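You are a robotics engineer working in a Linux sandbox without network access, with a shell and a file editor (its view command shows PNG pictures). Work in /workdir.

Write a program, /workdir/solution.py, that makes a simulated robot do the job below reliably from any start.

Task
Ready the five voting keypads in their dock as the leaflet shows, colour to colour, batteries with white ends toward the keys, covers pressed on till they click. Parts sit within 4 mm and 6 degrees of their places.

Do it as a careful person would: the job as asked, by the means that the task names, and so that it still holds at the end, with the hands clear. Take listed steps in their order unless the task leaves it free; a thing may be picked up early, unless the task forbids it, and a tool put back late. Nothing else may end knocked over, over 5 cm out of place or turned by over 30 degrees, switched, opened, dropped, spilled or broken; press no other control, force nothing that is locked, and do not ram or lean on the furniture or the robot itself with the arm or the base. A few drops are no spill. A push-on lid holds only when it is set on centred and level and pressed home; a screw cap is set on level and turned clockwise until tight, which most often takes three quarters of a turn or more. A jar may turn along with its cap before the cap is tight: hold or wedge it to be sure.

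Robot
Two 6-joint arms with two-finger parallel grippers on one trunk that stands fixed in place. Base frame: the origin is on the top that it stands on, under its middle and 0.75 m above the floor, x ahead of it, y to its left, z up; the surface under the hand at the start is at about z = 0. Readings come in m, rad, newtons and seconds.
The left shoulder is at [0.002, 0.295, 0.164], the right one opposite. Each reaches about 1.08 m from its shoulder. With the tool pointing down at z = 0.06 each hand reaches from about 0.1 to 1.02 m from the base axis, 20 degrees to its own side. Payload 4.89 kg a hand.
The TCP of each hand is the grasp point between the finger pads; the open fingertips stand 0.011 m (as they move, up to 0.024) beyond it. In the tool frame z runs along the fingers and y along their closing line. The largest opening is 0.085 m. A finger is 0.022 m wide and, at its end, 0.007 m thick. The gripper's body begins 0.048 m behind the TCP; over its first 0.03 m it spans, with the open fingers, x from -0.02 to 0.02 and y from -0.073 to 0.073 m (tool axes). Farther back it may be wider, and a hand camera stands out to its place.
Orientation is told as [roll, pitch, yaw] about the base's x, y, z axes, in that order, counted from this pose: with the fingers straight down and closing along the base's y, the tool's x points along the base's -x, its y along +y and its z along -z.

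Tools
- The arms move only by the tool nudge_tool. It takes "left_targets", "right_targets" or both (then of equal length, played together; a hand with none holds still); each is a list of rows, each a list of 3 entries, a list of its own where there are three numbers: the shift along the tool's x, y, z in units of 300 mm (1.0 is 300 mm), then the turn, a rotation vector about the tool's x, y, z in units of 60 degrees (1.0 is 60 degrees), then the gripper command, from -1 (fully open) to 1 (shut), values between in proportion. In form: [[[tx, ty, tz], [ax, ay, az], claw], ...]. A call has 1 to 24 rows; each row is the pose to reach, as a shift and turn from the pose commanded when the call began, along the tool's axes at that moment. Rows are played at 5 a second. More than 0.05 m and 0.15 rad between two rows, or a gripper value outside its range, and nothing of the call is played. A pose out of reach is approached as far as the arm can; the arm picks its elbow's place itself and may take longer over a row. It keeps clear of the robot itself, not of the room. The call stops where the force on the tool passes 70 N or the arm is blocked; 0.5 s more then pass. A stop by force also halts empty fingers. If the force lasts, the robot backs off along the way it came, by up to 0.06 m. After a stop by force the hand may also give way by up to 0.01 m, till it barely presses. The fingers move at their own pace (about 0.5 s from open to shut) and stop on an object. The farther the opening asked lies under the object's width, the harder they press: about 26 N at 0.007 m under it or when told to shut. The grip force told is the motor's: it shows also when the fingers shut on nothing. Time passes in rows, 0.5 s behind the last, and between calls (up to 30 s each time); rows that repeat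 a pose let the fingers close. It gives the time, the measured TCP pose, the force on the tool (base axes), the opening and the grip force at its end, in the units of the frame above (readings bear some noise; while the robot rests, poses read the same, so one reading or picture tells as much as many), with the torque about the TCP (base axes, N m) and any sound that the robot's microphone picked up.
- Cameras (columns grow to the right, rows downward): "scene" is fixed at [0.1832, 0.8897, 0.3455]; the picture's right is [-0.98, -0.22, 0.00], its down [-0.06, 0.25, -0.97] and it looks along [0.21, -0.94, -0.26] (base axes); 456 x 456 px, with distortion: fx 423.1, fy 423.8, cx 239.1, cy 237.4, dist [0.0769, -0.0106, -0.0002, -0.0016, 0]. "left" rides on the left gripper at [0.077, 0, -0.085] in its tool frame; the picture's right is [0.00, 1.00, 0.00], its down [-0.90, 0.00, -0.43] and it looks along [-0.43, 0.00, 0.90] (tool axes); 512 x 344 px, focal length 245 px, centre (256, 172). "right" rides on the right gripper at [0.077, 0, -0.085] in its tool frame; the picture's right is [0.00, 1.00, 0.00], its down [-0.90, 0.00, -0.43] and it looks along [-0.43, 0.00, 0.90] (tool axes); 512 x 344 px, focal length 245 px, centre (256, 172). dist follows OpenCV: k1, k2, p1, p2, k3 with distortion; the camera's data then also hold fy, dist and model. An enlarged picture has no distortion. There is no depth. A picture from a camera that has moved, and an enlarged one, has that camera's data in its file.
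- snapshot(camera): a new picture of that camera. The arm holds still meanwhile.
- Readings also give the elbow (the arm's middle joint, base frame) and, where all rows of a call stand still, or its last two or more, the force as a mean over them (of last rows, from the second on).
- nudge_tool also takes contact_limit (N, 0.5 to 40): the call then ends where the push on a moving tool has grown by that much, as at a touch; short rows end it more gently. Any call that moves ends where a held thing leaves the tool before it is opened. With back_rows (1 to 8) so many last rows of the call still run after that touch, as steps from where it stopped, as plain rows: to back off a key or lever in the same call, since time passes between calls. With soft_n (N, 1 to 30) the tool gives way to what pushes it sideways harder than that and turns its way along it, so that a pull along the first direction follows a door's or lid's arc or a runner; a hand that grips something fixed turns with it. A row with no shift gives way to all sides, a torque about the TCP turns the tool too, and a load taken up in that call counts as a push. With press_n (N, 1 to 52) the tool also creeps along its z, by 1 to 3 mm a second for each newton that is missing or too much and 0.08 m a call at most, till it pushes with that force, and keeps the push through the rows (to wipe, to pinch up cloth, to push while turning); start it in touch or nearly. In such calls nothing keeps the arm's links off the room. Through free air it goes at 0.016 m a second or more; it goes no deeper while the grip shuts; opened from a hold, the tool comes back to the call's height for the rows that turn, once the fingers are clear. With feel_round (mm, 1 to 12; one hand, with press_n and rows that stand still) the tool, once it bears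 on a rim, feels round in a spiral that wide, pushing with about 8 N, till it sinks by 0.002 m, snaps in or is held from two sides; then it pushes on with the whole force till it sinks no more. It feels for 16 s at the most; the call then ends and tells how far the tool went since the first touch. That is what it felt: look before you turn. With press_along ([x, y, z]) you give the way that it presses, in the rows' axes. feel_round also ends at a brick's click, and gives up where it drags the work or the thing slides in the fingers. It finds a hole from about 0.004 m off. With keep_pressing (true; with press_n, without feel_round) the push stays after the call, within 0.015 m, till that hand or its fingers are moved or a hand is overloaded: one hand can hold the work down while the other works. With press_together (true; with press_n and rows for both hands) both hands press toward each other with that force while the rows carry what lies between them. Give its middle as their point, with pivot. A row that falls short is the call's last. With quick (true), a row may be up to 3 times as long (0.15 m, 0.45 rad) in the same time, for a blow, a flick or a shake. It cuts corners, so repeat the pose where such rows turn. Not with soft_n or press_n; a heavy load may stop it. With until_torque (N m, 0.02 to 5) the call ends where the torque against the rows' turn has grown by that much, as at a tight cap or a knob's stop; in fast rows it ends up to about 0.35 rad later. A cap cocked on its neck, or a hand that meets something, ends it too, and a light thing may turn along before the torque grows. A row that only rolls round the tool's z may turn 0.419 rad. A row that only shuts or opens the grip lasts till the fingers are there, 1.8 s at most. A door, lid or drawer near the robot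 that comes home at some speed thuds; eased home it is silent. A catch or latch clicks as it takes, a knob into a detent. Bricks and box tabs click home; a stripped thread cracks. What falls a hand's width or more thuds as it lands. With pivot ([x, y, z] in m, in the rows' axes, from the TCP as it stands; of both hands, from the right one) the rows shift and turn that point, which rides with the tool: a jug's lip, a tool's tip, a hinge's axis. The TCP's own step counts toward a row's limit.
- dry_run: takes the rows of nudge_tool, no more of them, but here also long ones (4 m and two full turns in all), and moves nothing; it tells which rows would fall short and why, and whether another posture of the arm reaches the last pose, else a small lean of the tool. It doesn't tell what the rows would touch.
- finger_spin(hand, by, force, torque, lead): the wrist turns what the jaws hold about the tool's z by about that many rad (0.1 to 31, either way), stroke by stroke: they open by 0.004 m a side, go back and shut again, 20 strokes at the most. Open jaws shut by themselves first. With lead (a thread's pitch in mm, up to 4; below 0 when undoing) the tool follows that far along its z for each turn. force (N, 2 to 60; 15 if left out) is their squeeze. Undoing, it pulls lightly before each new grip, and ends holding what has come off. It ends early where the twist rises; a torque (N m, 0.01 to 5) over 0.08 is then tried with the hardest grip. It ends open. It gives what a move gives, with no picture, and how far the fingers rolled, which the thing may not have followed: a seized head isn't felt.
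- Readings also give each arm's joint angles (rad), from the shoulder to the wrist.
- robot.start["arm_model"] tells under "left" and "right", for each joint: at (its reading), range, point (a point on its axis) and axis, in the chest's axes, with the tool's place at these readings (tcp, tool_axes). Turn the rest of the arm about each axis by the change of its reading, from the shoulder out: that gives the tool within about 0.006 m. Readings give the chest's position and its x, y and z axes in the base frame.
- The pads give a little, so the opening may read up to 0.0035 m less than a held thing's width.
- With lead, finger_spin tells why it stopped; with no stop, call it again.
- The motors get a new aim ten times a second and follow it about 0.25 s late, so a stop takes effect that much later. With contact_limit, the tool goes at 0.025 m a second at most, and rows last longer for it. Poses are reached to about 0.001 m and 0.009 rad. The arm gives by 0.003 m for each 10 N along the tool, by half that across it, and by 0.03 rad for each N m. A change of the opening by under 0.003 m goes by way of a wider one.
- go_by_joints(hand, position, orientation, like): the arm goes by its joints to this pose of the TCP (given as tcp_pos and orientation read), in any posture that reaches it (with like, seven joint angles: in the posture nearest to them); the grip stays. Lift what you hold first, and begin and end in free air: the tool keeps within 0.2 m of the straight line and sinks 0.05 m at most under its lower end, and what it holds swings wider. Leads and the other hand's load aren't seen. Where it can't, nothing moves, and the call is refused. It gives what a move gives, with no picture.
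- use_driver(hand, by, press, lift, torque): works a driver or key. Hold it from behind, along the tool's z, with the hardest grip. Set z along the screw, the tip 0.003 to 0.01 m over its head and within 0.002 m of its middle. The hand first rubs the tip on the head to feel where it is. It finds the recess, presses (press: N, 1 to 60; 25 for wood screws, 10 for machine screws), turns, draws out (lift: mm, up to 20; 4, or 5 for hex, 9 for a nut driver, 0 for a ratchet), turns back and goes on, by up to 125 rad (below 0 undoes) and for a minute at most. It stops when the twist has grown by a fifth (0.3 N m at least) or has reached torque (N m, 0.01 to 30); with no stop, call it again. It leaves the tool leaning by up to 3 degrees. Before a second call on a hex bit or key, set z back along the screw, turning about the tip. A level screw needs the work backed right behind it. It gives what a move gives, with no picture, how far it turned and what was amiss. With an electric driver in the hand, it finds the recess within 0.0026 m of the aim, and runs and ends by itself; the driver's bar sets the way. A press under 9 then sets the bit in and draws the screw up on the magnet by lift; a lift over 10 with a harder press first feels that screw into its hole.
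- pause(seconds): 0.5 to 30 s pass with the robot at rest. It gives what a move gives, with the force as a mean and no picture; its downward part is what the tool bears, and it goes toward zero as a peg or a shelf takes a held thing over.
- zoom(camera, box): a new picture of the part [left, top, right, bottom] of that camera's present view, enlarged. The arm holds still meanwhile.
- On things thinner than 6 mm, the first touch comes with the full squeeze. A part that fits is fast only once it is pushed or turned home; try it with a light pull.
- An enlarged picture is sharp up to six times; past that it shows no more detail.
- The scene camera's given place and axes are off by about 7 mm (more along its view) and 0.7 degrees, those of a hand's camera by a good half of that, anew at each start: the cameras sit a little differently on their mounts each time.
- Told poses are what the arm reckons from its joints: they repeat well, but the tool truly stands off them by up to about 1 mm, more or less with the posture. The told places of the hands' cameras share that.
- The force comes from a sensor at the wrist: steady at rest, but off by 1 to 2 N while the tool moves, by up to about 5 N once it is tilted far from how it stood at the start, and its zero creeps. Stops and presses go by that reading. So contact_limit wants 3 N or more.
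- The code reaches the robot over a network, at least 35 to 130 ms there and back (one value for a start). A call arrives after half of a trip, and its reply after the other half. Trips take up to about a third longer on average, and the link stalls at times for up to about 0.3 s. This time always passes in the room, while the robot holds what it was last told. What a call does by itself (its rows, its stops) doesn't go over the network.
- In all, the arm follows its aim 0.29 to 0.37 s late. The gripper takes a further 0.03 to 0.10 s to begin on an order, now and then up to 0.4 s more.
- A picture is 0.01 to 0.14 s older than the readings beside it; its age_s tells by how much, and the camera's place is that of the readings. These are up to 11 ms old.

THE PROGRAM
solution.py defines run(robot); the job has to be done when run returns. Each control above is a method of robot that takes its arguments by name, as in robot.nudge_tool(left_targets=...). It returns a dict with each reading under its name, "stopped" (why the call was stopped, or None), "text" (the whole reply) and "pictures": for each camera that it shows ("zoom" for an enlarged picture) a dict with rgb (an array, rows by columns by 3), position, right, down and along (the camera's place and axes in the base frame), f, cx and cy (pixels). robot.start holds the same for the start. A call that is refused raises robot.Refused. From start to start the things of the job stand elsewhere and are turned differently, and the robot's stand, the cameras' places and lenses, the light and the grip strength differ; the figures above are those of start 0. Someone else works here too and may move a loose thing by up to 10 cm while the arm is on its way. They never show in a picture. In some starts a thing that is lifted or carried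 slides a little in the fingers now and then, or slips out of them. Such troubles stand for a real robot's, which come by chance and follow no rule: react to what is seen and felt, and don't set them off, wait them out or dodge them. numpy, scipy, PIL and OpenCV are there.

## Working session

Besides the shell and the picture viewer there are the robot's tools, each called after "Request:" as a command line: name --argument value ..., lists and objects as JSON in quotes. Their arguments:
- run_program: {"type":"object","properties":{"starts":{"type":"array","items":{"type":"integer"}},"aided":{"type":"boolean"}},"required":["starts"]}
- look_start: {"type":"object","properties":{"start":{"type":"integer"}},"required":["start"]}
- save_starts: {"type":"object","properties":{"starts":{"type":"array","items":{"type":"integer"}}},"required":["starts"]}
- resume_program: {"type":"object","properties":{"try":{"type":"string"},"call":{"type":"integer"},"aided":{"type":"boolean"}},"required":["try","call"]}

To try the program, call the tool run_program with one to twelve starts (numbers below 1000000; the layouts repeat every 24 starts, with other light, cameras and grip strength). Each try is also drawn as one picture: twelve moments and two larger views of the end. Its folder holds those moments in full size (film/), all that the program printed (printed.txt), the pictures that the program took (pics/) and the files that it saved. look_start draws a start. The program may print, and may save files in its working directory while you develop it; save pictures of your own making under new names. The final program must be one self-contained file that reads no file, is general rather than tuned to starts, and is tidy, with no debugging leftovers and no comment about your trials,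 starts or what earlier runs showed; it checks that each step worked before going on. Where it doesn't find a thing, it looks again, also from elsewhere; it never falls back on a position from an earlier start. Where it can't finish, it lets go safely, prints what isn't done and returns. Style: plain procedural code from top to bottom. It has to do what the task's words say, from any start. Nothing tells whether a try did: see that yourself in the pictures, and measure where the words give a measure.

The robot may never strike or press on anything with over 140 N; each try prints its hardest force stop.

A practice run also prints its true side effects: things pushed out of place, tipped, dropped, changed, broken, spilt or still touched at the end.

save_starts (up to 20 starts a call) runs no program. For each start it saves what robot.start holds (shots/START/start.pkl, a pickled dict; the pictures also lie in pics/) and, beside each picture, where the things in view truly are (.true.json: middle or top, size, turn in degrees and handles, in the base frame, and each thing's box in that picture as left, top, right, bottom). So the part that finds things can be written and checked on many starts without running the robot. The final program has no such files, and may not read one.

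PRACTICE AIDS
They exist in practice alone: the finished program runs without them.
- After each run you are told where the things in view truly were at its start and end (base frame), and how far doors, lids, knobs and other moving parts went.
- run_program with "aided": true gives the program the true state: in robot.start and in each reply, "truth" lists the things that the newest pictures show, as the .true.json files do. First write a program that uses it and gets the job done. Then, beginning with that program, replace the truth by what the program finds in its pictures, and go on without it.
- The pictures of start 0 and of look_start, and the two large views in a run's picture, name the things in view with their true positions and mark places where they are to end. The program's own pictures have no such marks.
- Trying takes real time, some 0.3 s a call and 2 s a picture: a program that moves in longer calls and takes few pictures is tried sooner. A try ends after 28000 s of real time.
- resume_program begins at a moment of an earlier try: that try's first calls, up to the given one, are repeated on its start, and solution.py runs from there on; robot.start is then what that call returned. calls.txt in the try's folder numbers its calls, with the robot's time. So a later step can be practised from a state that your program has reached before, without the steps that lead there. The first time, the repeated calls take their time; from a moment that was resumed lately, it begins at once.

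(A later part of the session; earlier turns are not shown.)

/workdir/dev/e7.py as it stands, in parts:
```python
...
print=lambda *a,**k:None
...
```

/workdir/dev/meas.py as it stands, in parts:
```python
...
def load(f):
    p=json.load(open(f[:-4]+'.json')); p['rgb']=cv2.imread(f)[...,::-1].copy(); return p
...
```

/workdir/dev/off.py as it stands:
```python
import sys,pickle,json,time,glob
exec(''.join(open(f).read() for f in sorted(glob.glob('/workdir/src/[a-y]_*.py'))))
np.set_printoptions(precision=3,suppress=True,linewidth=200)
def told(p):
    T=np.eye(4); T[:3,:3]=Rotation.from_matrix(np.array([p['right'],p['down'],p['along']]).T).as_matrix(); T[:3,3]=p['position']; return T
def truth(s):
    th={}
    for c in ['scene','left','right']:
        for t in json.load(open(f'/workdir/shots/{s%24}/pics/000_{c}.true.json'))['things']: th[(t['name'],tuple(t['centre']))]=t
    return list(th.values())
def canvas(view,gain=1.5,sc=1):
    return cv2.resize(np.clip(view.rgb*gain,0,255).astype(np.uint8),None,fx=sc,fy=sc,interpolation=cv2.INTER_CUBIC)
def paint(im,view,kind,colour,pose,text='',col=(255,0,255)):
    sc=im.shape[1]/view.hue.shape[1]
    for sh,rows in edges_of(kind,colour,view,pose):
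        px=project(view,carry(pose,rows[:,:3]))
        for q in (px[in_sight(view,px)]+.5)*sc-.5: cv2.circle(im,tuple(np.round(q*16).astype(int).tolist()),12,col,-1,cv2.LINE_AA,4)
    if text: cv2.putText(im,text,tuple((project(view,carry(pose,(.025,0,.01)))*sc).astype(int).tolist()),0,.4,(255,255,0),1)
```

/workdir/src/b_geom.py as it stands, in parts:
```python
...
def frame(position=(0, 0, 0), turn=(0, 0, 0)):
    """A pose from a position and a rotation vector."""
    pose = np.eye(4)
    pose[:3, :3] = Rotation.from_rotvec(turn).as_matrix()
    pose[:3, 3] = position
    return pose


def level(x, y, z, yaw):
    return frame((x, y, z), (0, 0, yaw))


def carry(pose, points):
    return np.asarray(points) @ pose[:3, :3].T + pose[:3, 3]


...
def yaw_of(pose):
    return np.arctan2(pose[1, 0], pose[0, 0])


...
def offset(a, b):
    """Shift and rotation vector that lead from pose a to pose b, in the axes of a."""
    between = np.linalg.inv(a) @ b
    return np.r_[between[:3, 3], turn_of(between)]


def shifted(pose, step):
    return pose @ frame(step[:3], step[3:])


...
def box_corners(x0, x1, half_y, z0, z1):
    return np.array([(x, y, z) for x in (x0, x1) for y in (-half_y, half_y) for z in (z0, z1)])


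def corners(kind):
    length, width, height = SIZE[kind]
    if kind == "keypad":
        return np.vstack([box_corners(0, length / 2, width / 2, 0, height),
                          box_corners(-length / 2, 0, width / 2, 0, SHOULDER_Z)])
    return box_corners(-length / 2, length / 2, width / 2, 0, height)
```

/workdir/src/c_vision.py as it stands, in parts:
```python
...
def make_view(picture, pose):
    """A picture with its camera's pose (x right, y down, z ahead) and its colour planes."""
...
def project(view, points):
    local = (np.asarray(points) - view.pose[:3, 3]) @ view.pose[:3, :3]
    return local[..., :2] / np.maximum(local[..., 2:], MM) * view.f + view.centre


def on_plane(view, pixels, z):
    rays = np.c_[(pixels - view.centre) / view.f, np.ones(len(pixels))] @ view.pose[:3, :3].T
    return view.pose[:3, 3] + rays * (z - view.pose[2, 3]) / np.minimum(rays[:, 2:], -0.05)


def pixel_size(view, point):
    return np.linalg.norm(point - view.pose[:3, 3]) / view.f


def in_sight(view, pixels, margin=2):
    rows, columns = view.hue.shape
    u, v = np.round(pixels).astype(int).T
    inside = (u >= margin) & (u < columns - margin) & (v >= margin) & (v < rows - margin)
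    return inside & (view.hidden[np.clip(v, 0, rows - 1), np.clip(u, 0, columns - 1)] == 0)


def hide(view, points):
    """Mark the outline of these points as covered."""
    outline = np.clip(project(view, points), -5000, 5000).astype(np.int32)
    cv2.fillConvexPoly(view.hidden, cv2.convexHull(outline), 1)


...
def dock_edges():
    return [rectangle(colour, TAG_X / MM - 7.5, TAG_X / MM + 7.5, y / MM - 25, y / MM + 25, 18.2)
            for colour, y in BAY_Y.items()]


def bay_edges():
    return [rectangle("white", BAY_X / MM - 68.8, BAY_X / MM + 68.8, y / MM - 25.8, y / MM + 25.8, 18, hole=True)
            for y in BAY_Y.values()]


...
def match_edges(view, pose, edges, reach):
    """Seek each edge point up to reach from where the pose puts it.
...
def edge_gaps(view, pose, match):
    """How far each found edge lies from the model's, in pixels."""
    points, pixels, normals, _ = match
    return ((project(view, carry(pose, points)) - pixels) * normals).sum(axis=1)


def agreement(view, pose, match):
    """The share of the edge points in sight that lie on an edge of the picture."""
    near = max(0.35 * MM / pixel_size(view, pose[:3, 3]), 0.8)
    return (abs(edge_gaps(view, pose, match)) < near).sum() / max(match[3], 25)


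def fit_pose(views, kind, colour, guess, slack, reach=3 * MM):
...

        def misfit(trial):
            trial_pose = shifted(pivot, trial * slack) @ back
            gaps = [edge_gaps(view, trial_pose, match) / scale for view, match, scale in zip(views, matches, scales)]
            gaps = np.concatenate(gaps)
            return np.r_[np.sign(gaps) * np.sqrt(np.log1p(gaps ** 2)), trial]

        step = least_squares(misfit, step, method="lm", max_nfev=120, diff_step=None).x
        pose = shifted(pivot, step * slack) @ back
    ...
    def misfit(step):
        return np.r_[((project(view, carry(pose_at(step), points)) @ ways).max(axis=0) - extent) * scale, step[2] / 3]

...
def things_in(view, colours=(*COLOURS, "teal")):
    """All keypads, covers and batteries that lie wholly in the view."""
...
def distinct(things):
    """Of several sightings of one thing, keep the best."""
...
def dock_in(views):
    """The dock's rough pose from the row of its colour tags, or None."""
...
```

View /workdir/tmp/a.png

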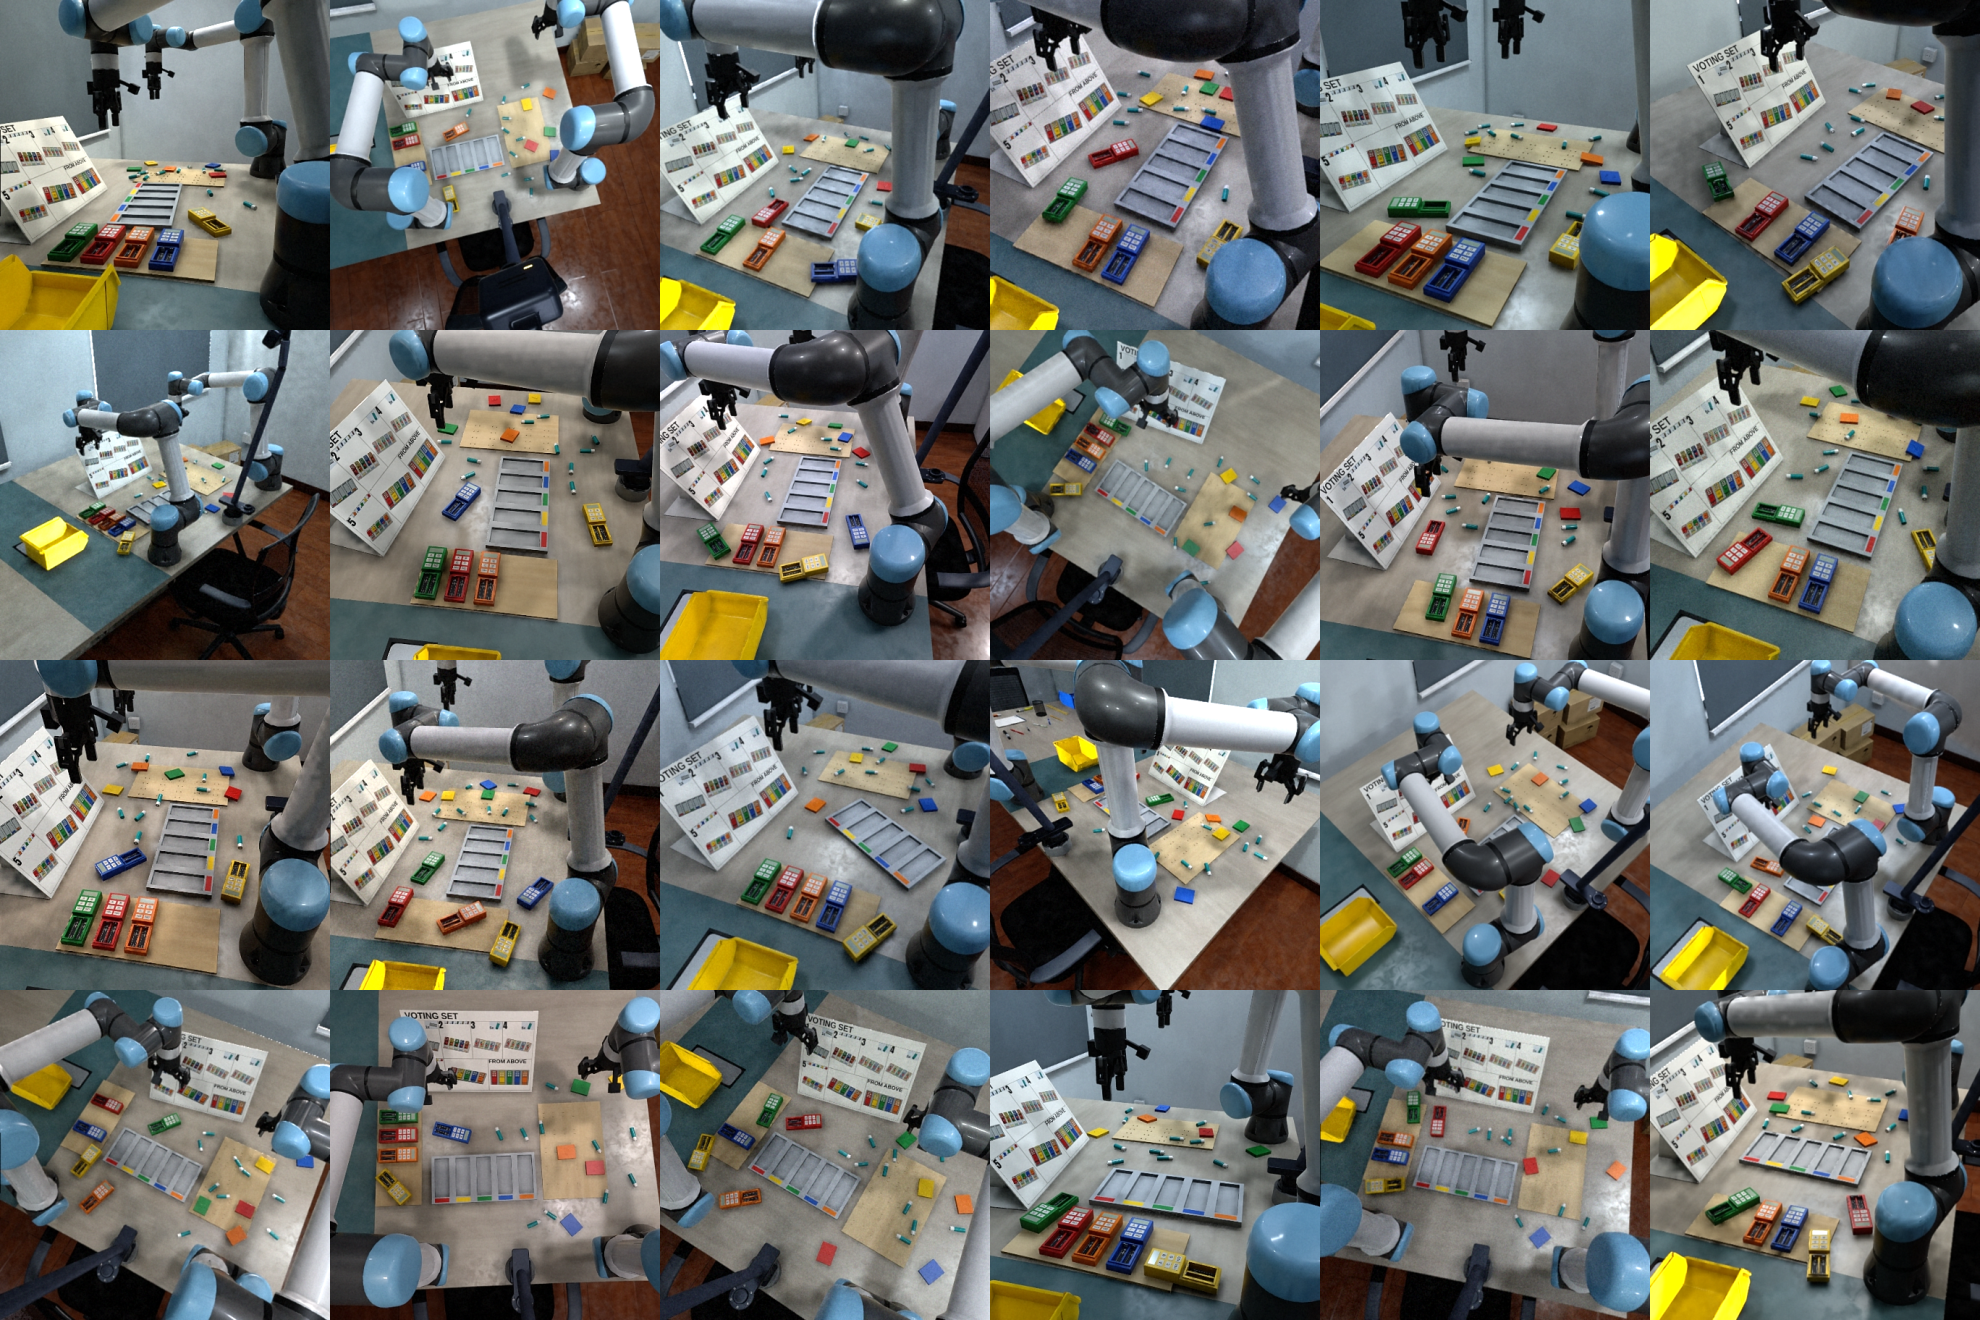

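```bash
cd /workdir && cat > tmp/k1.py <<'E'
exec(open('dev/off.py').read())
MOUNT=np.eye(4); a=np.array([-0.43,0,0.9027]); a/=np.linalg.norm(a); r=np.array([0,1.,0]); MOUNT[:3,:3]=np.array([r,np.cross(a,r),a]).T; MOUNT[:3,3]=[.077,0,-.085]
def tool(r,h):
    T=np.eye(4); T[:3,:3]=Rotation.from_euler('xyz',r[h+'_orientation']).as_matrix()@np.diag([-1.,1,-1]); T[:3,3]=r[h+'_tcp_pos']; return T
L=pickle.load(open('runs/006_start4/log.pkl','rb'))
print(type(L[0]),len(L[0]))
for t,h,r,p in L:
    T=tool(r,h)@MOUNT; C=told(p)
    print(t,h,np.round(T[:3,3],2),(C[:3,3]-T[:3,3])*1000,offset(T,C)[3:]*1000,p.get('age_s'))
for s in (24,25,26):
    for t,h,r,p in pickle.load(open(f'runs/010_start{s}/log.pkl','rb')):
        T=tool(r,h)@MOUNT; C=told(p)
        print(s,t,h,(C[:3,3]-T[:3,3])*1000,offset(T,C)[3:]*1000)
for s in (0,1,2,4):
    st=pickle.load(open(f'shots/{s}/start.pkl','rb'))
    for h in ('left','right'):
        T=tool(st,h)@MOUNT; C=told(st['pictures'][h]); print(s,h,(C[:3,3]-T[:3,3])*1000,offset(T,C)[3:]*1000)
print(st['pictures']['left'].keys(),{k:v for k,v in st['pictures']['left'].items() if k!='rgb'})
E
python3 tmp/k1.py; cat dev/meas.py | tail -40
```

```text
<class 'tuple'> 3
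    for k in (-2,-1,0,1,2):
        q=uv[:,None]+nrm[:,None]*s[None,:,None]+tan[:,None]*k
        prof=prof+cv2.remap(im,q[...,0].astype(np.float32),q[...,1].astype(np.float32),cv2.INTER_CUBIC)/5
    g=np.linalg.norm(prof[:,4:]-prof[:,:-4],axis=2); s=s[2:-2]
    i=np.clip(np.argmax(g*np.exp(-.5*(s/r)**2),1),2,len(s)-3); j=np.arange(len(i))
    for _ in range(3): i=np.clip(i+(g[j,i+1]>g[j,i])*1-(g[j,i-1]>g[j,i])*1,2,len(s)-3)
    a,b,c=g[j,i-2],g[j,i],g[j,i+2]
    off=s[i]+0.5*np.clip(0.5*(a-c)/(a-2*b+c-1e-9),-1,1)
    H,W=im.shape[:2]
    ok=(b>thr)&(uv[:,0]>r+3)&(uv[:,0]<W-r-4)&(uv[:,1]>r+3)&(uv[:,1]<H-r-4)
    return off,ok
def fit(pics,model,x0,radii,prior=None,n=12,mask=None):
    """model(x,i)->(segs in world, he)"""
    x=np.array(x0,float)
    for r in radii:
        obs=[]
        for i,p in enumerate(pics):
            segs,he=model(x,i); X,D=samples(segs,n)
            uv=proj(p,he,X); t=proj(p,he,X+D*1e-4)-uv; t/=np.linalg.norm(t,axis=1)[:,None]; nr=t[:,::-1]*[1,-1]
            off,ok=search(p,uv,nr,r)
            if mask: ok&=mask(p,uv)
            obs.append((uv+nr*off[:,None],nr,ok))
        def res(x):
            o=[]
            for i,(p,(q,nr,ok)) in enumerate(zip(pics,obs)):
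                segs,he=model(x,i); X,D=samples(segs,n)
                o.append((((proj(p,he,X)-q)*nr).sum(1))[ok])
            return o
        f=lambda x:np.concatenate(res(x)+([prior(x)] if prior else []))
        x=least_squares(f,x,loss='cauchy',f_scale=max(.3,r/6),x_scale=1e-3).x
    print('median abs res',[round(float(np.median(abs(o))),2) for o in res(x)])
    return x
def draw(p,segs,he,sc=2):
    im=cv2.resize(np.clip(p['rgb']*1.5,0,255).astype(np.uint8),None,fx=sc,fy=sc,interpolation=cv2.INTER_CUBIC)
    for a,b in segs:
        X,_=samples([(a,b)],14)
        for q in (proj(p,he,X)+.5)*sc-.5: cv2.circle(im,tuple(np.round(q*16).astype(int)),16,(255,0,255),-1,cv2.LINE_AA,4)
    return im[...,::-1]
def place(segs,x,y,z,yaw):
    R=Rot.from_euler('z',yaw).as_matrix(); return np.array(segs)@R.T+[x,y,z]Traceback (most recent call last):
  File "/workdir/tmp/k1.py", line 7, in <module>
    for t,h,r,p in L:
        ^^^^^^^
ValueError: not enough values to unpack (expected 4, got 3)
```

```bash
cd /workdir && sed -i "s/^for t,h,r,p in L:/for t,r,p in L:\n    h='left'/" tmp/k1.py && python3 tmp/k1.py 2>&1 | cut -c1-200
```

```text
<class 'tuple'> 3
Traceback (most recent call last):
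  File "/workdir/tmp/k1.py", line 9, in <module>
    T=tool(r,h)@MOUNT; C=told(p)
                         ~~~~^^^
  File "<string>", line 5, in told
KeyError: 'right'
```

```bash
cd /workdir && cat dev/e4.py | head -20; sed -i "s/^    h='left'/    h='left'; p=p if 'right' in p else list(p.values())[0]/" tmp/k1.py && python3 - <<'E'
import pickle
L=pickle.load(open('runs/006_start4/log.pkl','rb'))
print([type(x) for x in L[0]], [list(x)[:4] if isinstance(x,dict) else x for x in L[0]])
E
```

```text
LOG=[]
class C: pass
def cmd(tag,ps,**kw):
    rows=[[list(C.R.T@(np.array(p)-C.p)/0.3),list(Rot.from_matrix(C.R.T@R).as_rotvec()/np.radians(60)),-1] for p,R in ps]
    r=S.last=S.robot.nudge_tool(left_targets=rows,**kw)
    C.p,C.R=np.array(ps[-1][0]),ps[-1][1]
    p,R=pose('left')
    e=(p-C.p)*1000; w=Rot.from_matrix(R@C.R.T).as_rotvec()*1000
    print(tag,np.round(e,1),np.round(w,0),r['left_joint angles'])
def line(tag,p,R,n,hold=0,**kw):
    p=np.array(p); w=Rot.from_matrix(C.R.T@R).as_rotvec()
    cmd(tag,[(C.p+(p-C.p)*(i+1)/n,C.R@Rot.from_rotvec(w*(i+1)/n).as_matrix()) for i in range(n)]+[(p,R)]*hold,**kw)
def run(robot):
    S.robot=robot; S.last=robot.start
    C.p,C.R=pose('left')
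    P=np.array([0.34,0.07,0.15])
    line('go',P,rmat([0,0,0]),8)
    for i in list(range(1,15))+list(range(13,-1,-1)):
        line('yaw%d'%i,P,rmat([0,0,i*0.001]),1)
    for i in list(range(1,13)):
[<class 'str'>, <class 'dict'>, <class 'dict'>] ['dock', ['stopped', 'clock', 'left_tcp_pos', 'left_orientation'], ['left']]
```

```bash
cd /workdir && cat dev/e3.py | head -30; python3 - <<'E'
import pickle
L=pickle.load(open('runs/006_start4/log.pkl','rb'))
for t,r,p in L: print(t,{k:list(v) for k,v in p.items()} if isinstance(p,dict) else p)
E
```

```text
LOG=[]
def keep(tag,r):
    LOG.append((tag,{k:v for k,v in S.last.items() if k not in('pictures','text')},r['pictures']))
def show(tag,h='left'):
    r=S.last; print(tag,r['clock'],r[h+'_tcp_pos'],r[h+'_orientation'],r[h+'_contact_force'],r[h+'_grip_width'],r['stopped'])
def run(robot):
    S.robot=robot; S.last=robot.start
    Z=[[0,0,0],[0,0,0],-1]
    move('left',[0.4,0.07,0.2],rmat([0,0,0]))
    for i in range(3):
        S.last=robot.pause(seconds=0.5); show('pause')
    for i in range(2):
        S.last=robot.nudge_tool(left_targets=[Z]); show('zero')
    for i in range(4):
        move('left',[0.4,0.07,0.2],rmat([0,0,0]))
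    for i in range(4):
        S.last=robot.nudge_tool(left_targets=[[[0.0003/0.3,0,0],[0,0,0],-1]]); show('x0.3')
    for i in range(4):
        S.last=robot.nudge_tool(left_targets=[[[0,0,0],[0,0,0.002/1.047],-1]]); show('yaw.002')
    for i in range(4):
        S.last=robot.nudge_tool(left_targets=[[[0,0,0.01/0.3],[0,0,0],-1]]); show('z10')
    r=robot.snapshot(camera='left'); print(r.keys())
    for yaw,z,pitch in [(0,0.2,0),(1.4,0.2,0),(2.8,0.2,0),(1.4,0.1,0),(0,0.1,0),(-1.4,0.1,0),(-2.4,0.1,0),(-1.4,0.2,0),(0,0.2,0.4),(0,0.15,-0.3)]:
        move('left',[0.34,0.07,z],rmat([0,pitch,yaw]))
        keep('dock',robot.snapshot(camera='left'))
        keep('dockz',robot.zoom(camera='left',box=[128,30,384,202]))
    move('left',[0.34,0.07,0.1],rmat([0,0,0]))
    for claw in [-1,-0.5,0,0.5,1]:
        move('left',[0.34,0.07,0.07],rmat([0,0,0]),claw=claw)
        S.last=robot.pause(seconds=0.5); show('claw %s'%claw)
dock {'left': ['position', 'right', 'down', 'along', 'f', 'cx', 'cy', 'age_s', 'rgb']}
dockz {'zoom': ['position', 'right', 'down', 'along', 'f', 'cx', 'cy', 'age_s', 'rgb']}
dock {'left': ['position', 'right', 'down', 'along', 'f', 'cx', 'cy', 'age_s', 'rgb']}
dockz {'zoom': ['position', 'right', 'down', 'along', 'f', 'cx', 'cy', 'age_s', 'rgb']}
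dock {'left': ['position', 'right', 'down', 'along', 'f', 'cx', 'cy', 'age_s', 'rgb']}
dockz {'zoom': ['position', 'right', 'down', 'along', 'f', 'cx', 'cy', 'age_s', 'rgb']}
dock {'left': ['position', 'right', 'down', 'along', 'f', 'cx', 'cy', 'age_s', 'rgb']}
dockz {'zoom': ['position', 'right', 'down', 'along', 'f', 'cx', 'cy', 'age_s', 'rgb']}
dock {'left': ['position', 'right', 'down', 'along', 'f', 'cx', 'cy', 'age_s', 'rgb']}
dockz {'zoom': ['position', 'right', 'down', 'along', 'f', 'cx', 'cy', 'age_s', 'rgb']}
dock {'left': ['position', 'right', 'down', 'along', 'f', 'cx', 'cy', 'age_s', 'rgb']}
dockz {'zoom': ['position', 'right', 'down', 'along', 'f', 'cx', 'cy', 'age_s', 'rgb']}
dock {'left': ['position', 'right', 'down', 'along', 'f', 'cx', 'cy', 'age_s', 'rgb']}
dockz {'zoom': ['position', 'right', 'down', 'along', 'f', 'cx', 'cy', 'age_s', 'rgb']}
dock {'left': ['position', 'right', 'down', 'along', 'f', 'cx', 'cy', 'age_s', 'rgb']}
dockz {'zoom': ['position', 'right', 'down', 'along', 'f', 'cx', 'cy', 'age_s', 'rgb']}
dock {'left': ['position', 'right', 'down', 'along', 'f', 'cx', 'cy', 'age_s', 'rgb']}
dockz {'zoom': ['position', 'right', 'down', 'along', 'f', 'cx', 'cy', 'age_s', 'rgb']}
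dock {'left': ['position', 'right', 'down', 'along', 'f', 'cx', 'cy', 'age_s', 'rgb']}
dockz {'zoom': ['position', 'right', 'down', 'along', 'f', 'cx', 'cy', 'age_s', 'rgb']}
claw {'left': ['position', 'right', 'down', 'along', 'f', 'cx', 'cy', 'age_s', 'rgb']}
claw {'left': ['position', 'right', 'down', 'along', 'f', 'cx', 'cy', 'age_s', 'rgb']}
claw {'left': ['position', 'right', 'down', 'along', 'f', 'cx', 'cy', 'age_s', 'rgb']}
claw {'left': ['position', 'right', 'down', 'along', 'f', 'cx', 'cy', 'age_s', 'rgb']}
claw {'left': ['position', 'right', 'down', 'along', 'f', 'cx', 'cy', 'age_s', 'rgb']}
```

```bash
cd /workdir && sed -i "s/^    h='left'; p=p.*/    h='left'; p=list(p.values())[0]/" tmp/k1.py && python3 tmp/k1.py 2>&1 | cut -c1-200 | awk 'NR%2==0 || NR>50'
```

```text
dock left [0.26 0.07 0.28] [ 0.17  -0.6    0.054] [-0.15   0.42  -0.477] 0.021
dock left [ 0.33 -0.01  0.28] [-0.112 -0.203  0.2  ] [ 0.061 -1.465  0.462] 0.022
dock left [0.4  0.02 0.29] [-0.422 -0.379  0.001] [ 1.105 -1.111  0.551] 0.044
dock left [ 0.33 -0.01  0.19] [-0.031 -0.406 -0.06 ] [-1.584 -0.617 -2.517] 0.034
dock left [0.26 0.07 0.18] [-0.001 -0.615 -0.1  ] [-0.718  0.784 -1.49 ] 0.046
dock left [0.33 0.15 0.19] [-0.28  -0.709  0.2  ] [ 0.008  2.344 -1.511] 0.033
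dock left [0.4  0.12 0.19] [-0.358 -0.794  0.   ] [0.574 0.293 0.363] 0.046
dock left [0.33 0.15 0.29] [-0.012 -0.621 -0.137] [-0.855  1.632  1.324] 0.032
dock left [0.3  0.07 0.31] [-0.481 -0.616 -0.172] [-2.593  2.124 -1.205] 0.043
dock left [0.24 0.07 0.21] [ 0.087 -0.439  0.059] [-2.341  1.416 -0.517] 0.048
claw left [0.26 0.07 0.16] [ 0.053 -0.644  0.132] [-2.506 -0.963 -0.35 ] 0.017
claw left [0.26 0.07 0.16] [ 0.038 -0.543  0.009] [-1.417 -1.005  0.103] 0.042
claw left [0.26 0.07 0.15] [-0.146 -0.809 -0.169] [-2.368  0.635  0.3  ] 0.028
24 far left [ 0.782 -0.455  0.148] [0.557 0.152 0.878]
24 near left [ 0.602 -0.245 -0.022] [0.847 0.155 1.145]
24 near right [-0.607  0.175 -0.532] [1.349 2.014 1.25 ]
24 far right [-0.825  0.565 -0.966] [-1.137 -3.67  -0.754]
25 far left [ 0.806 -0.055  0.543] [ 3.815  3.516 -0.685]
25 near left [1.092 0.63  0.07 ] [ 5.548 -0.226 -2.008]
25 near right [-0.625 -0.598 -1.196] [1.74  5.875 0.106]
25 far right [-1.108 -0.277 -0.903] [-1.737  1.576 -2.146]
26 far left [-0.102  0.43   0.011] [ 1.399 -0.704 -1.854]
26 near left [-0.028  0.26  -0.096] [ 1.248 -1.214 -2.118]
26 near right [ 0.663 -1.025 -0.629] [ 1.442  1.504 -1.945]
26 far right [ 0.367 -0.39  -1.1  ] [-2.594 -1.997 -3.644]
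0 left [0.7 0.4 0.2] [-0.271 -0.182  0.854]
0 right [-1.  -0.2 -0.9] [-0.942  0.573  0.491]
1 left [ 0.5  0.  -0.5] [ 0.714 -0.296  1.09 ]
1 right [-0.7  0.2 -1.2] [0.267 0.78  0.51 ]
2 left [-0.27   0.246 -0.254] [-0.971  1.064 -0.132]
2 right [ 0.5 -0.5 -0.9] [-0.271  0.067 -0.124]
4 left [-0.1 -0.7 -0. ] [-1.702 -0.043  0.19 ]
4 right [ 0.7    0.646 -1.1  ] [-1.925  1.132 -0.91 ]
dict_keys(['position', 'right', 'down', 'along', 'f', 'cx', 'cy', 'age_s', 'rgb']) {'position': array([0.481, 0.061, 0.402]), 'right': array([0., 1., 0.]), 'down': array([ 0.902, -0.   ,  0.432]), 'al
```

```bash
cd /workdir && cat > src/d_arms.py <<'E'


# ---------------------------------------------------------------- arms

DOWN = np.diag([-1.0, 1.0, -1.0, 1.0])
SHOULDER_HEIGHT, SIDE_STEP, WRIST, HAND = 0.164, 0.134, 0.1, 0.242
WIDEST, SHUT = 0.085, 0.0
PARKED = np.array([0.42, 2.25, 0.4, 0, 0, 0])

world = SimpleNamespace()


class Setback(Exception):
    """A step did not come off."""


def reading(arm, name):
    return np.array(world.reply[f"{arm.name}_{name}"])


def tool_pose(arm):
    turn = Rotation.from_euler("xyz", reading(arm, "orientation")).as_rotvec()
    return frame(reading(arm, "tcp_pos"), turn) @ DOWN


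def camera_anchor(arm, picture):
    """The camera's told axes, set at the told TCP. The true camera is fixed to this frame."""
    axes = np.array([picture["right"], picture["down"], picture["along"]]).T
    return frame(reading(arm, "tcp_pos"), Rotation.from_matrix(axes).as_rotvec())


def make_arm(name, side):
    picture = world.robot.start["pictures"][name]
    arm = SimpleNamespace(name=name, side=side, opening=WIDEST, load=None, calibrated=False,
                          foot=np.array(world.robot.start["arm_model"][name]["point"][0][:2]))
    arm.aim, arm.lens = tool_pose(arm), {key: picture[key] for key in ("f", "cx", "cy")}
    anchor = camera_anchor(arm, picture)
    arm.eye = frame(carry(np.linalg.inv(anchor), picture["position"]))
    arm.mount = np.linalg.inv(arm.aim) @ anchor @ arm.eye
    arm.picture_size = np.array(picture["rgb"].shape[1::-1])
    return arm


def heading(arm, distance, bearing):
    return bearing + arm.side * np.arcsin(SIDE_STEP / max(distance, SIDE_STEP))


def station_of(arm, tool):
    """The wrist's distance and bearing from the arm's foot, and the tool's height, lean and spin."""
    x, y = (tool[:3, 3] - HAND * tool[:3, 2])[:2] - arm.foot
    distance, bearing = np.hypot(x, y), np.arctan2(y, x)
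    local = level(0, 0, 0, -heading(arm, distance, bearing)) @ tool @ DOWN
    lean = np.cross((0, 0, 1), local[:3, 2]) / np.sinc(np.arccos(min(local[2, 2], 1)) / np.pi)
    return np.array([distance, bearing, tool[2, 3], *lean[:2], yaw_of(frame(turn=-lean) @ local)])


def tool_at(arm, station):
    distance, bearing, z, lean_x, lean_y, spin = station
    tool = level(0, 0, z, heading(arm, distance, bearing)) @ frame(turn=(lean_x, lean_y, 0))
    tool = tool @ level(0, 0, 0, spin) @ DOWN
    tool[:2, 3] = arm.foot + distance * np.array([np.cos(bearing), np.sin(bearing)]) + HAND * tool[:2, 2]
    return tool


def within_reach(arm, tool):
    distance, _, z, _, pitch, spin = station_of(arm, tool)
    out = np.sqrt(max(distance ** 2 - SIDE_STEP ** 2, 0)) - WRIST * np.cos(pitch)
    up = z - HAND * tool[2, 2] + WRIST * np.sin(pitch) - SHOULDER_HEIGHT
    return out > 0.075 and 0.14 < np.hypot(out, up) < 0.785 and abs(spin) < 2.97


def tip_length(opening):
    """How far the fingertips stand beyond the TCP."""
    return np.interp(opening, np.array([17, 34, 51, 68, 85]) * MM, np.array([24.2, 23.1, 20.9, 16.9, 10.8]) * MM)


def hand_shape(opening):
    """Balls (x, y, z, radius) in the tool frame that outline fingers, gripper and camera."""
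    fingers = [(x, side * (opening / 2 + out * MM), tip_length(opening) - up * MM, 0)
               for x in np.linspace(-11, 11, 5) * MM for side in (-1, 1)
               for out, up in ((0, 0), (7, 0), (7.5, 14), (10, 26), (24, 42))]
    body = [(0, -0.05, -0.07, 0.027), (0, 0.05, -0.07, 0.027), (0.077, 0, -0.098, 0.028), (-0.05, 0, -0.13, 0.02)]
    return np.array(fingers + body + [(0, 0, z, 0.045) for z in (-0.095, -0.15, -0.2, -0.26)])


# ---------------------------------------------------------------- obstacles

def prism(pose, half_x, half_y, top, radius=0.0):
    return [pose[0, 3], pose[1, 3], yaw_of(pose), half_x, half_y, radius, top]


def prism_of(kind, pose):
    return prism(pose, *SIZE[kind][:2] / 2, carry(pose, corners(kind))[:, 2].max())


def obstacles(*but):
    """All that stands on the table as upright prisms, without the given things."""
    prisms = world.fixtures + [prism_of(thing.kind, thing.pose) for thing in world.things
                               if not any(thing is other for other in but)]
    return np.array(prisms + ([] if world.dock is None else [prism_of("dock", world.dock)]))


def clearance(pose, balls, prisms):
    """The least level gap between balls that ride with a pose and the prisms that reach up to them."""
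    x, y, yaw, half_x, half_y, radius, top = prisms.T[:, :, None]
    points = carry(pose, balls[:, :3])
    dx, dy = points[:, 0] - x, points[:, 1] - y
    along = abs(dx * np.cos(yaw) + dy * np.sin(yaw)) - half_x
    across = abs(dy * np.cos(yaw) - dx * np.sin(yaw)) - half_y
    gaps = np.hypot(np.maximum(along, 0), np.maximum(across, 0)) + np.minimum(np.maximum(along, across), 0)
    return np.where(points[:, 2] - balls[:, 3] < top + 1.2 * MM, gaps - radius - balls[:, 3], 1).min()


def moving_shape(arm):
    balls = hand_shape(WIDEST if arm.load is None else arm.load.width)
    if arm.load is None:
        return balls
    points = carry(arm.load.in_hand, corners(arm.load.thing.kind))
    return np.vstack([balls, np.c_[points, np.full(len(points), 5 * MM)]])


# ---------------------------------------------------------------- moving

def rows_to(arm, poses):
    claw = float(np.clip(1 - 2 * arm.opening / WIDEST, -1, 1))
    steps = [offset(arm.aim, pose) for pose in poses]
    return [[(step[:3] / 0.3).tolist(), (step[3:] / np.radians(60)).tolist(), claw] for step in steps]


def play(arm, poses, **options):
    """Send the tool through these poses; returns why it was stopped, or None."""
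    for first in range(0, len(poses), 24):
        part = poses[first:first + 24]
        world.reply = world.robot.nudge_tool(**{f"{arm.name}_targets": rows_to(arm, part)}, **options)
        if world.reply["stopped"] or "press_n" in options:
            arm.aim = tool_pose(arm)
            return world.reply["stopped"]
        arm.aim = part[-1]
    return None


def line(start, goal, step=0.04):
    """Evenly spaced poses on the straight way to goal."""
    way = offset(start, goal)
    count = int(np.ceil(max(np.linalg.norm(way[:3]) / step, np.linalg.norm(way[3:]) / 0.12, 1e-6)))
    return [shifted(start, way * k / count) for k in range(1, count + 1)]


def arc(arm, start, goal, sag, hop):
    """Poses round the arm's foot from start to goal, drawn in by sag and lifted by hop halfway."""
    a, b = station_of(arm, start), station_of(arm, goal)
    poses, last, travelled = [], start, 0
    for share in np.linspace(0, 1, 161)[1:]:
        station = a + (b - a) * share
        station[0] = max(station[0] - sag * np.sin(np.pi * share), min(a[0], b[0], 0.32))
        station[2] += hop * np.sin(np.pi * share)
        pose = tool_at(arm, station)
        way = offset(last, pose)
        stride = max(np.linalg.norm(way[:3]) / 0.046, np.linalg.norm(way[3:]) / 0.138)
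        if travelled + stride > 1:
            poses.append(last)
            travelled = 0
        last, travelled = pose, travelled + stride
    return poses + [goal]


def route(arm, start, goal):
    """A way through free air from start to goal that is clear of the room, or None."""
    balls, prisms = moving_shape(arm), obstacles(arm.load.thing) if arm.load else obstacles()
    a, b = station_of(arm, start), station_of(arm, goal)
    chord = (a[0] + b[0]) / 2 * (1 - np.cos((a[1] - b[1]) / 2))
    needed = min(0.012, clearance(start, balls, prisms) - MM, clearance(goal, balls, prisms) - MM)
    for sag, hop in ((chord, 0), (chord + 0.08, 0), (chord + 0.2, 0), (0, 0), (-0.08, 0), (chord, 0.05),
                     (chord + 0.2, 0.05), (-0.08, 0.1), (chord + 0.1, 0.2), (chord + 0.2, 0.35)):
        poses = arc(arm, start, goal, sag, hop)
        if all(clearance(pose, balls, prisms) > needed and station_of(arm, pose)[0] < 0.9 for pose in poses):
            return poses
    return None


def feasible(arm, poses):
    """Ask the robot whether it can follow these poses without meeting itself."""
    chosen = [poses[k] for k in np.unique(np.linspace(0, len(poses) - 1, 24).round().astype(int))]
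    return "every row is in reach" in world.robot.dry_run(**{f"{arm.name}_targets": rows_to(arm, chosen)})["text"]


def follow(arm, poses, rest=2):
    """Move through free air and come to rest at the last pose."""
    stopped = play(arm, poses + poses[-1:] * rest)
    miss = offset(poses[-1], tool_pose(arm))
    if np.linalg.norm(miss[:3]) > 2.5 * MM or np.linalg.norm(miss[3:]) > 0.016:
        arm.aim = tool_pose(arm)
    if stopped or np.linalg.norm(miss[:3]) > 0.012:
        raise Setback(f"the {arm.name} arm was held up")


def straight(arm, goal, rest=2):
    follow(arm, line(arm.aim, goal), rest)


def travel(arm, goal, rest=2):
    poses = route(arm, arm.aim, goal)
    if poses is None:
        raise Setback(f"the {arm.name} arm has no free way")
    follow(arm, poses, rest)


def home_in(arm, goal, tolerance):
    """Move to goal and take out what friction in the joints leaves of the level error."""
    straight(arm, goal)
    for _ in range(4):
        error = tool_pose(arm)[:2, 3] - goal[:2, 3]
        if np.linalg.norm(error) < tolerance:
            break
        arm.aim = frame((*error * 0.8, 0)) @ arm.aim
        straight(arm, goal, rest=1)


def set_fingers(arm, opening):
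    arm.opening = opening
    play(arm, [arm.aim] * 2)
    return float(reading(arm, "grip_width"))


def park(arm):
    """Swing an arm round to the back, where it leaves the whole table to the other."""
    goal = tool_at(arm, PARKED * (1, arm.side, 1, 1, 1, 1))
    if np.linalg.norm(goal[:3, 3] - arm.aim[:3, 3]) > 0.05:
        station = station_of(arm, arm.aim)
        station[:5] = np.clip(station[0], 0.33, PARKED[0]), station[1], PARKED[2], 0, 0
        station[5] *= 0.7
        travel(arm, tool_at(arm, station), rest=0)
        follow(arm, arc(arm, arm.aim, goal, 0, 0), rest=0)


def clear_table_for(arm):
    for other in world.arms:
        if other is not arm:
            park(other)


# ---------------------------------------------------------------- looking

def look(arm, points=None, box=None):
    """A view from the hand's camera, enlarged to the given points or box."""
    if points is not None:
        wide = SimpleNamespace(pose=tool_pose(arm) @ arm.mount, f=arm.lens["f"],
                               centre=np.array([arm.lens["cx"], arm.lens["cy"]]))
        pixels = np.clip(project(wide, points), 0, arm.picture_size)
        size = arm.picture_size * np.clip((np.ptp(pixels, axis=0) / arm.picture_size).max(), 0.2, 1)
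        corner = np.clip((pixels.min(axis=0) + pixels.max(axis=0) - size) / 2, 0, arm.picture_size - size)
        box = np.r_[corner, corner + size].round().astype(int).tolist()
    if box is None or box[2] - box[0] > 0.95 * arm.picture_size[0]:
        picture = world.robot.snapshot(camera=arm.name)["pictures"][arm.name]
    else:
        picture = world.robot.zoom(camera=arm.name, box=box)["pictures"]["zoom"]
    anchor = camera_anchor(arm, picture)
    view = make_view(picture, anchor @ arm.eye)
    view.arm, view.anchor, view.tool = arm, anchor, tool_pose(arm)
    opening = float(reading(arm, "grip_width"))
    for side in (-1, 1):
        finger = [(x * half * MM, side * (opening / 2 + out * MM), tip_length(opening) - up * MM) for x in (-1, 1)
                  for half, out, up in ((12, -0.3, -1), (12, 8.5, -1), (13, -0.3, 38), (15, 28, 42))]
        knuckle = [(x * 0.021, side * y, z) for x in (-1, 1)
                   for y, z in ((0, -0.05), (opening / 2 + 0.02, -0.01), (0.075, -0.05), (opening / 2, -0.014))]
        hide(view, carry(view.tool, finger))
        hide(view, carry(view.tool, knuckle))
    return view


def around(kind, pose, margin):
    half_x, half_y, _ = SIZE[kind] / 2 + margin
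    return carry(pose, box_corners(-half_x, half_x, half_y, 0, SIZE[kind][2]))


def overlook(arm, spot, distance, attitude):
    """The tool pose, turned like attitude, whose camera sees spot from distance, clear of the fingers."""
    tool = attitude.copy()
    tool[:3, 3] = spot - tool[:3, :3] @ (arm.mount[:3, 3] + distance * np.array([-0.16, 0, 0.987]))
    return tool


def pointing_down(yaw, pitch=0.0):
    return level(0, 0, 0, yaw) @ frame(turn=(0, pitch, 0)) @ DOWN
E
cat > src/e_survey.py <<'E'


# ---------------------------------------------------------------- getting to know the table

def robot_prisms():
    """The table top, the arms' feet with their shoulders, and the mast that leans back between them."""
    prisms = [prism(level(0, 0, 0, 0), 2, 2, 0), prism(level(0, 0, 0, 0), 0, 0, 0.12, 0.05),
              prism(level(-0.12, 0, 0, 0), 0.1, 0, 1, 0.03)]
    for arm in world.arms:
        prisms += [prism(level(*arm.foot, 0, 0), 0, 0, 0.03, 0.078), prism(level(*arm.foot, 0, 0), 0, 0, 0.23, 0.062)]
    return prisms


def tall_points(first, second):
    """Corners that show in two views and stand well above the table."""
    grey = [np.uint8(view.value * 250 / view.value.max()) for view in (first, second)]
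    here = cv2.goodFeaturesToTrack(grey[0], 700, 0.01, 4, mask=1 - first.hidden)[:, 0]
    guess = np.float32(project(second, on_plane(first, here, 0.1)))
    there, tracked, _ = cv2.calcOpticalFlowPyrLK(*grey, here, guess, winSize=(17, 17), maxLevel=2,
                                                 flags=cv2.OPTFLOW_USE_INITIAL_FLOW)
    lenses = [np.array([[view.f, 0, view.centre[0]], [0, view.f, view.centre[1]], [0, 0, 1]])
              @ np.linalg.inv(view.pose)[:3] for view in (first, second)]
    points = cv2.triangulatePoints(*lenses, here.T.astype(float), there.T.astype(float)).T
    points = points[:, :3] / points[:, 3:]
    sound = (tracked[:, 0] == 1) & (np.linalg.norm(project(second, points) - there, axis=1) < 1)
    return points[sound & (points[:, 2] > 0.04) & (points[:, 2] < 0.4) & (abs(points[:, :2]) < 1.2).all(axis=1)]


def leaflet_prisms(points):
    """Steps that enclose the sloping sheet on which most of the points lie."""
    best = points[:0]
    for a, b, c in np.random.default_rng(0).choice(points, (300, 3)) if len(points) else ():
        normal = np.cross(b - a, c - a)
        near = abs((points - a) @ normal) < 0.007 * np.linalg.norm(normal)
        if near.sum() > len(best) and abs(normal[2]) < 0.85 * np.linalg.norm(normal):
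            best = points[near]
    if len(best) < 30:
        return []
    normal = np.linalg.svd(best - best.mean(axis=0))[2][2]
    normal *= np.sign(normal[2])
    face = level(*best.mean(axis=0)[:2], 0, np.arctan2(-normal[1], -normal[0]))
    run_back = normal[2] / np.hypot(*normal[:2])
    across = np.sort(carry(np.linalg.inv(face), best)[:, 1])[[1, -2]] + (-0.015, 0.015)
    top = np.sort(best[:, 2])[-2] + 0.025
    back = (top - best[:, 2].mean()) * run_back + 0.05
    prisms = []
    for low in np.arange(0, top, 0.025):
        front = (low - best[:, 2].mean()) * run_back
        prisms.append(prism(face @ frame(((front + back) / 2, across.mean(), 0)),
                            (back - front) / 2, np.ptp(across) / 2, low + 0.025))
    return prisms


def find_leaflet(arm):
    for y, yaw in ((0.15, 0), (-0.05, 0), (0.2, 0.4)):
        views = []
        for side in (0.03, -0.03):
            travel(arm, frame((0.4, y + side, 0.4)) @ pointing_down(yaw, -0.5))
            views.append(look(arm))
        prisms = leaflet_prisms(tall_points(*views))
        if prisms:
            return prisms
    return []


def board_prisms(views):
    """The wooden boards, from a map of their colour at 2 mm a cell."""
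    cell, corner = 2 * MM, np.array([-0.1, -0.8])
    x, y = np.meshgrid(np.arange(500) * cell + corner[0], np.arange(800) * cell + corner[1])
    ground = np.c_[x.ravel(), y.ravel(), np.full(x.size, BOARD_Z)]
    wood, seen = np.zeros(x.size), np.zeros(x.size)
    for view in views:
        pixels = project(view, ground)
        shown = in_sight(view, pixels)
        u, v = np.round(pixels[shown]).astype(int).T
        wood[shown] += (abs(view.hue[v, u] - 39) < 11) & (abs(view.saturation[v, u] - 0.42) < 0.22)
        seen[shown] += 1
    mask = cv2.morphologyEx(np.uint8(wood > seen / 2.1).reshape(x.shape), cv2.MORPH_OPEN, np.ones((7, 7), np.uint8))
    mask = cv2.morphologyEx(mask, cv2.MORPH_CLOSE, np.ones((45, 45), np.uint8))
    prisms = []
    for contour in cv2.findContours(mask, cv2.RETR_EXTERNAL, cv2.CHAIN_APPROX_NONE)[0]:
        middle, size, degrees = cv2.minAreaRect(contour)
        if min(size) * cell > 0.1:
            place = level(*np.array(middle) * cell + corner, 0, np.radians(degrees))
            prisms.append(prism(place, *np.array(size) * cell / 2, BOARD_Z))
    return prisms


def fit_camera(arm, views, dock):
    """Fit the camera's place on the hand and the dock's pose together; returns the pose and its agreement."""
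    eye, step = arm.eye, np.zeros(12)
    slack = np.array([4 * MM] * 3 + [0.008] * 3 + [0.02, 0.02, 1 * MM, 0.002, 0.002, 0.1])

    def apply(trial):
        arm.eye = shifted(eye, (trial * slack)[:6])
        for view in views:
            view.pose = view.anchor @ arm.eye
        return shifted(dock, (trial * slack)[6:])

    for reach in np.array([14, 9, 5, 2.5, 1.5, 0.8]) * MM:
        pose = apply(step)
        edges = dock_edges() + (bay_edges() if reach < 2 * MM else [])
        matches = [match_edges(view, pose, edges, reach) for view in views]
        scales = [max(0.25 * reach / pixel_size(view, pose[:3, 3]), 0.5) for view in views]
        step = least_squares(lambda trial: np.r_[robust_gaps(views, apply(trial), matches, scales), trial],
                             step, method="lm").x
    pose = apply(step)
    return pose, np.median([agreement(view, pose, match) for view, match in zip(views, matches)])


def calibrate(arm):
    """Learn how the camera sits on the hand from views of the dock, near, far and from all sides."""
    for _ in range(3):
        spot, views = carry(world.dock, (TAG_X / 2, 0, SIZE["dock"][2])), []
        plan = ((0, 0.34, 0), (0, 0.19, 0), (1.6, 0.27, 0.35), (3.1, 0.32, 0), (3.1, 0.2, -0.3), (-1.6, 0.25, -0.35))
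        tools = [overlook(arm, spot, distance, pointing_down(yaw_of(world.dock) + yaw + extra, pitch))
                 for yaw, distance, pitch in plan for extra in (0, 0.4, -0.4)]
        choices = [[tool for tool in tools[k:k + 3] if roomy(arm, tool)][:1] for k in range(0, len(tools), 3)]
        for tool in sorted(sum(choices, []), key=lambda tool: station_of(arm, tool)[5]):
            travel(arm, tool, rest=3)
            views.append(look(arm, carry(world.dock, box_corners(-0.1, 0.08, 0.2, 0.018, 0.018))))
        rough = dock_in(views)
        if rough is not None:
            eye = arm.eye
            world.dock, quality = fit_camera(arm, views, rough)
            if quality > 0.55:
                arm.mount = np.linalg.inv(views[-1].tool) @ views[-1].pose
                arm.calibrated = True
                return
            arm.eye = eye
    raise Setback(f"the {arm.name} camera could not be set by the dock")


def roomy(arm, tool):
    return within_reach(arm, tool) and clearance(tool, moving_shape(arm), obstacles()) > 0.01


def sweep(arm, shift=0.0):
    """Enlarged views of the arm's half of the table."""
    clear_table_for(arm)
    arm.opening, views = WIDEST, []
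    width, height = arm.picture_size.tolist()
    for x, y, pitch in ((0.36, 0.2, 0.45), (0.54, 0.27, 0.1)):
        travel(arm, frame((x - abs(shift) / 2, arm.side * (y + shift), 0.38)) @ pointing_down(shift, pitch), rest=3)
        for left in (0, round(0.387 * width)):
            views.append(look(arm, box=[left, 0, left + round(0.613 * width), round(0.613 * height)]))
    return views
E
python3 - <<'E'
s=open('/workdir/src/c_vision.py').read()
s=s.replace('''def agreement(view, pose, match):''','''def robust_gaps(views, pose, matches, scales):
    """All gaps in units of their scale, with the wide ones toned down."""
    gaps = np.concatenate([edge_gaps(view, pose, match) / scale for view, match, scale in zip(views, matches, scales)])
    return np.sign(gaps) * np.sqrt(np.log1p(gaps ** 2))


def agreement(view, pose, match):''')
s=s.replace('''        def misfit(trial):
            trial_pose = shifted(pivot, trial * slack) @ back
            gaps = [edge_gaps(view, trial_pose, match) / scale for view, match, scale in zip(views, matches, scales)]
            gaps = np.concatenate(gaps)
            return np.r_[np.sign(gaps) * np.sqrt(np.log1p(gaps ** 2)), trial]

        step = least_squares(misfit, step, method="lm", max_nfev=120, diff_step=None).x''','''        def misfit(trial):
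            return np.r_[robust_gaps(views, shifted(pivot, trial * slack) @ back, matches, scales), trial]

        step = least_squares(misfit, step, method="lm", max_nfev=120).x''')
open('/workdir/src/c_vision.py','w').write(s)
E
cat > dev/logger.py <<'E'


# ======== dev only
import pickle, time, traceback, sys
np.set_printoptions(precision=2, suppress=True, linewidth=200)
LOG=[]; NOTES=[]
def note(*a):
    s=' '.join(str(x) for x in a); NOTES.append('[%d] '%len(LOG)+s)
def mm(T): 
    return '(%.1f %.1f %.1f|%.1f %.1f %.1f)'%(*T[:3,3]*1000,*np.degrees(Rotation.from_matrix(T[:3,:3]).as_euler('xyz')))
class Proxy:
    def __init__(s,r): s._r=r; s.start=r.start; s.Refused=r.Refused
    def __getattr__(s,n):
        f=getattr(s._r,n)
        def g(**k):
            r=f(**k); LOG.append((n,k,r))
            if n=='nudge_tool' and (r['stopped'] or 'sound' in r or 'click' in r['text'] or 'thud' in r['text']):
                note('   stop/sound:',r['stopped'],[l for l in r['text'].split('\n') if 'click' in l or 'thud' in l or 'sound' in l or 'hear' in l])
            return r
        return g
def logged(main):
    def run(robot):
        t=time.time()
        try: main(Proxy(robot))
        except Exception: note(traceback.format_exc()); print(traceback.format_exc()[-600:])
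        finally:
            pickle.dump((robot.start,LOG),open('log.pkl','wb')); open('notes.txt','w').write('\n'.join(NOTES)+'\n')
            print('real %.0f s, calls %d'%(time.time()-t,len(LOG)))
    return run
E
cat > dev/t1.py <<'E'
def main(robot):
    world.robot,world.reply,world.things,world.dock=robot,robot.start,[],None
    world.arms=left,right=[make_arm('left',1),make_arm('right',-1)]
    world.fixtures=robot_prisms()
    clear_table_for(left)
    st=station_of(left,left.aim); st[0]=min(st[0],.45); st[2]=.4; travel(left,tool_at(left,st),rest=0)
    lp=find_leaflet(left); world.fixtures+=lp; note('leaflet',np.round(lp[0],3) if lp else None,len(lp))
    views=sweep(left); world.dock=dock_in(views); note('dock',mm(world.dock))
    for arm in world.arms:
        clear_table_for(arm); e=arm.eye; calibrate(arm); note(arm.name,'eye',offset(e,arm.eye)*1000,'dock',mm(world.dock))
    views+=sweep(right)
    for v in views: v.pose=v.anchor@v.arm.eye
    b=board_prisms(views); note('boards',np.round(b,3))
    th=distinct([t for v in views for t in things_in(v) if t.quality>.5])
    note([sum(t.kind==k for t in th) for k in ('keypad','battery','cover')])
    print('\n'.join(NOTES))
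run=logged(main)
E
cat > mk.sh <<'E'
#!/bin/sh
# mk.sh [dev files...] : builds solution.py
cd /workdir; cat src/[a-z]_*.py "$@" > solution.py; python3 -m py_compile solution.py && rm -rf __pycache__
E
chmod +x mk.sh; ./mk.sh dev/logger.py dev/t1.py
```

```text
(no output)
```

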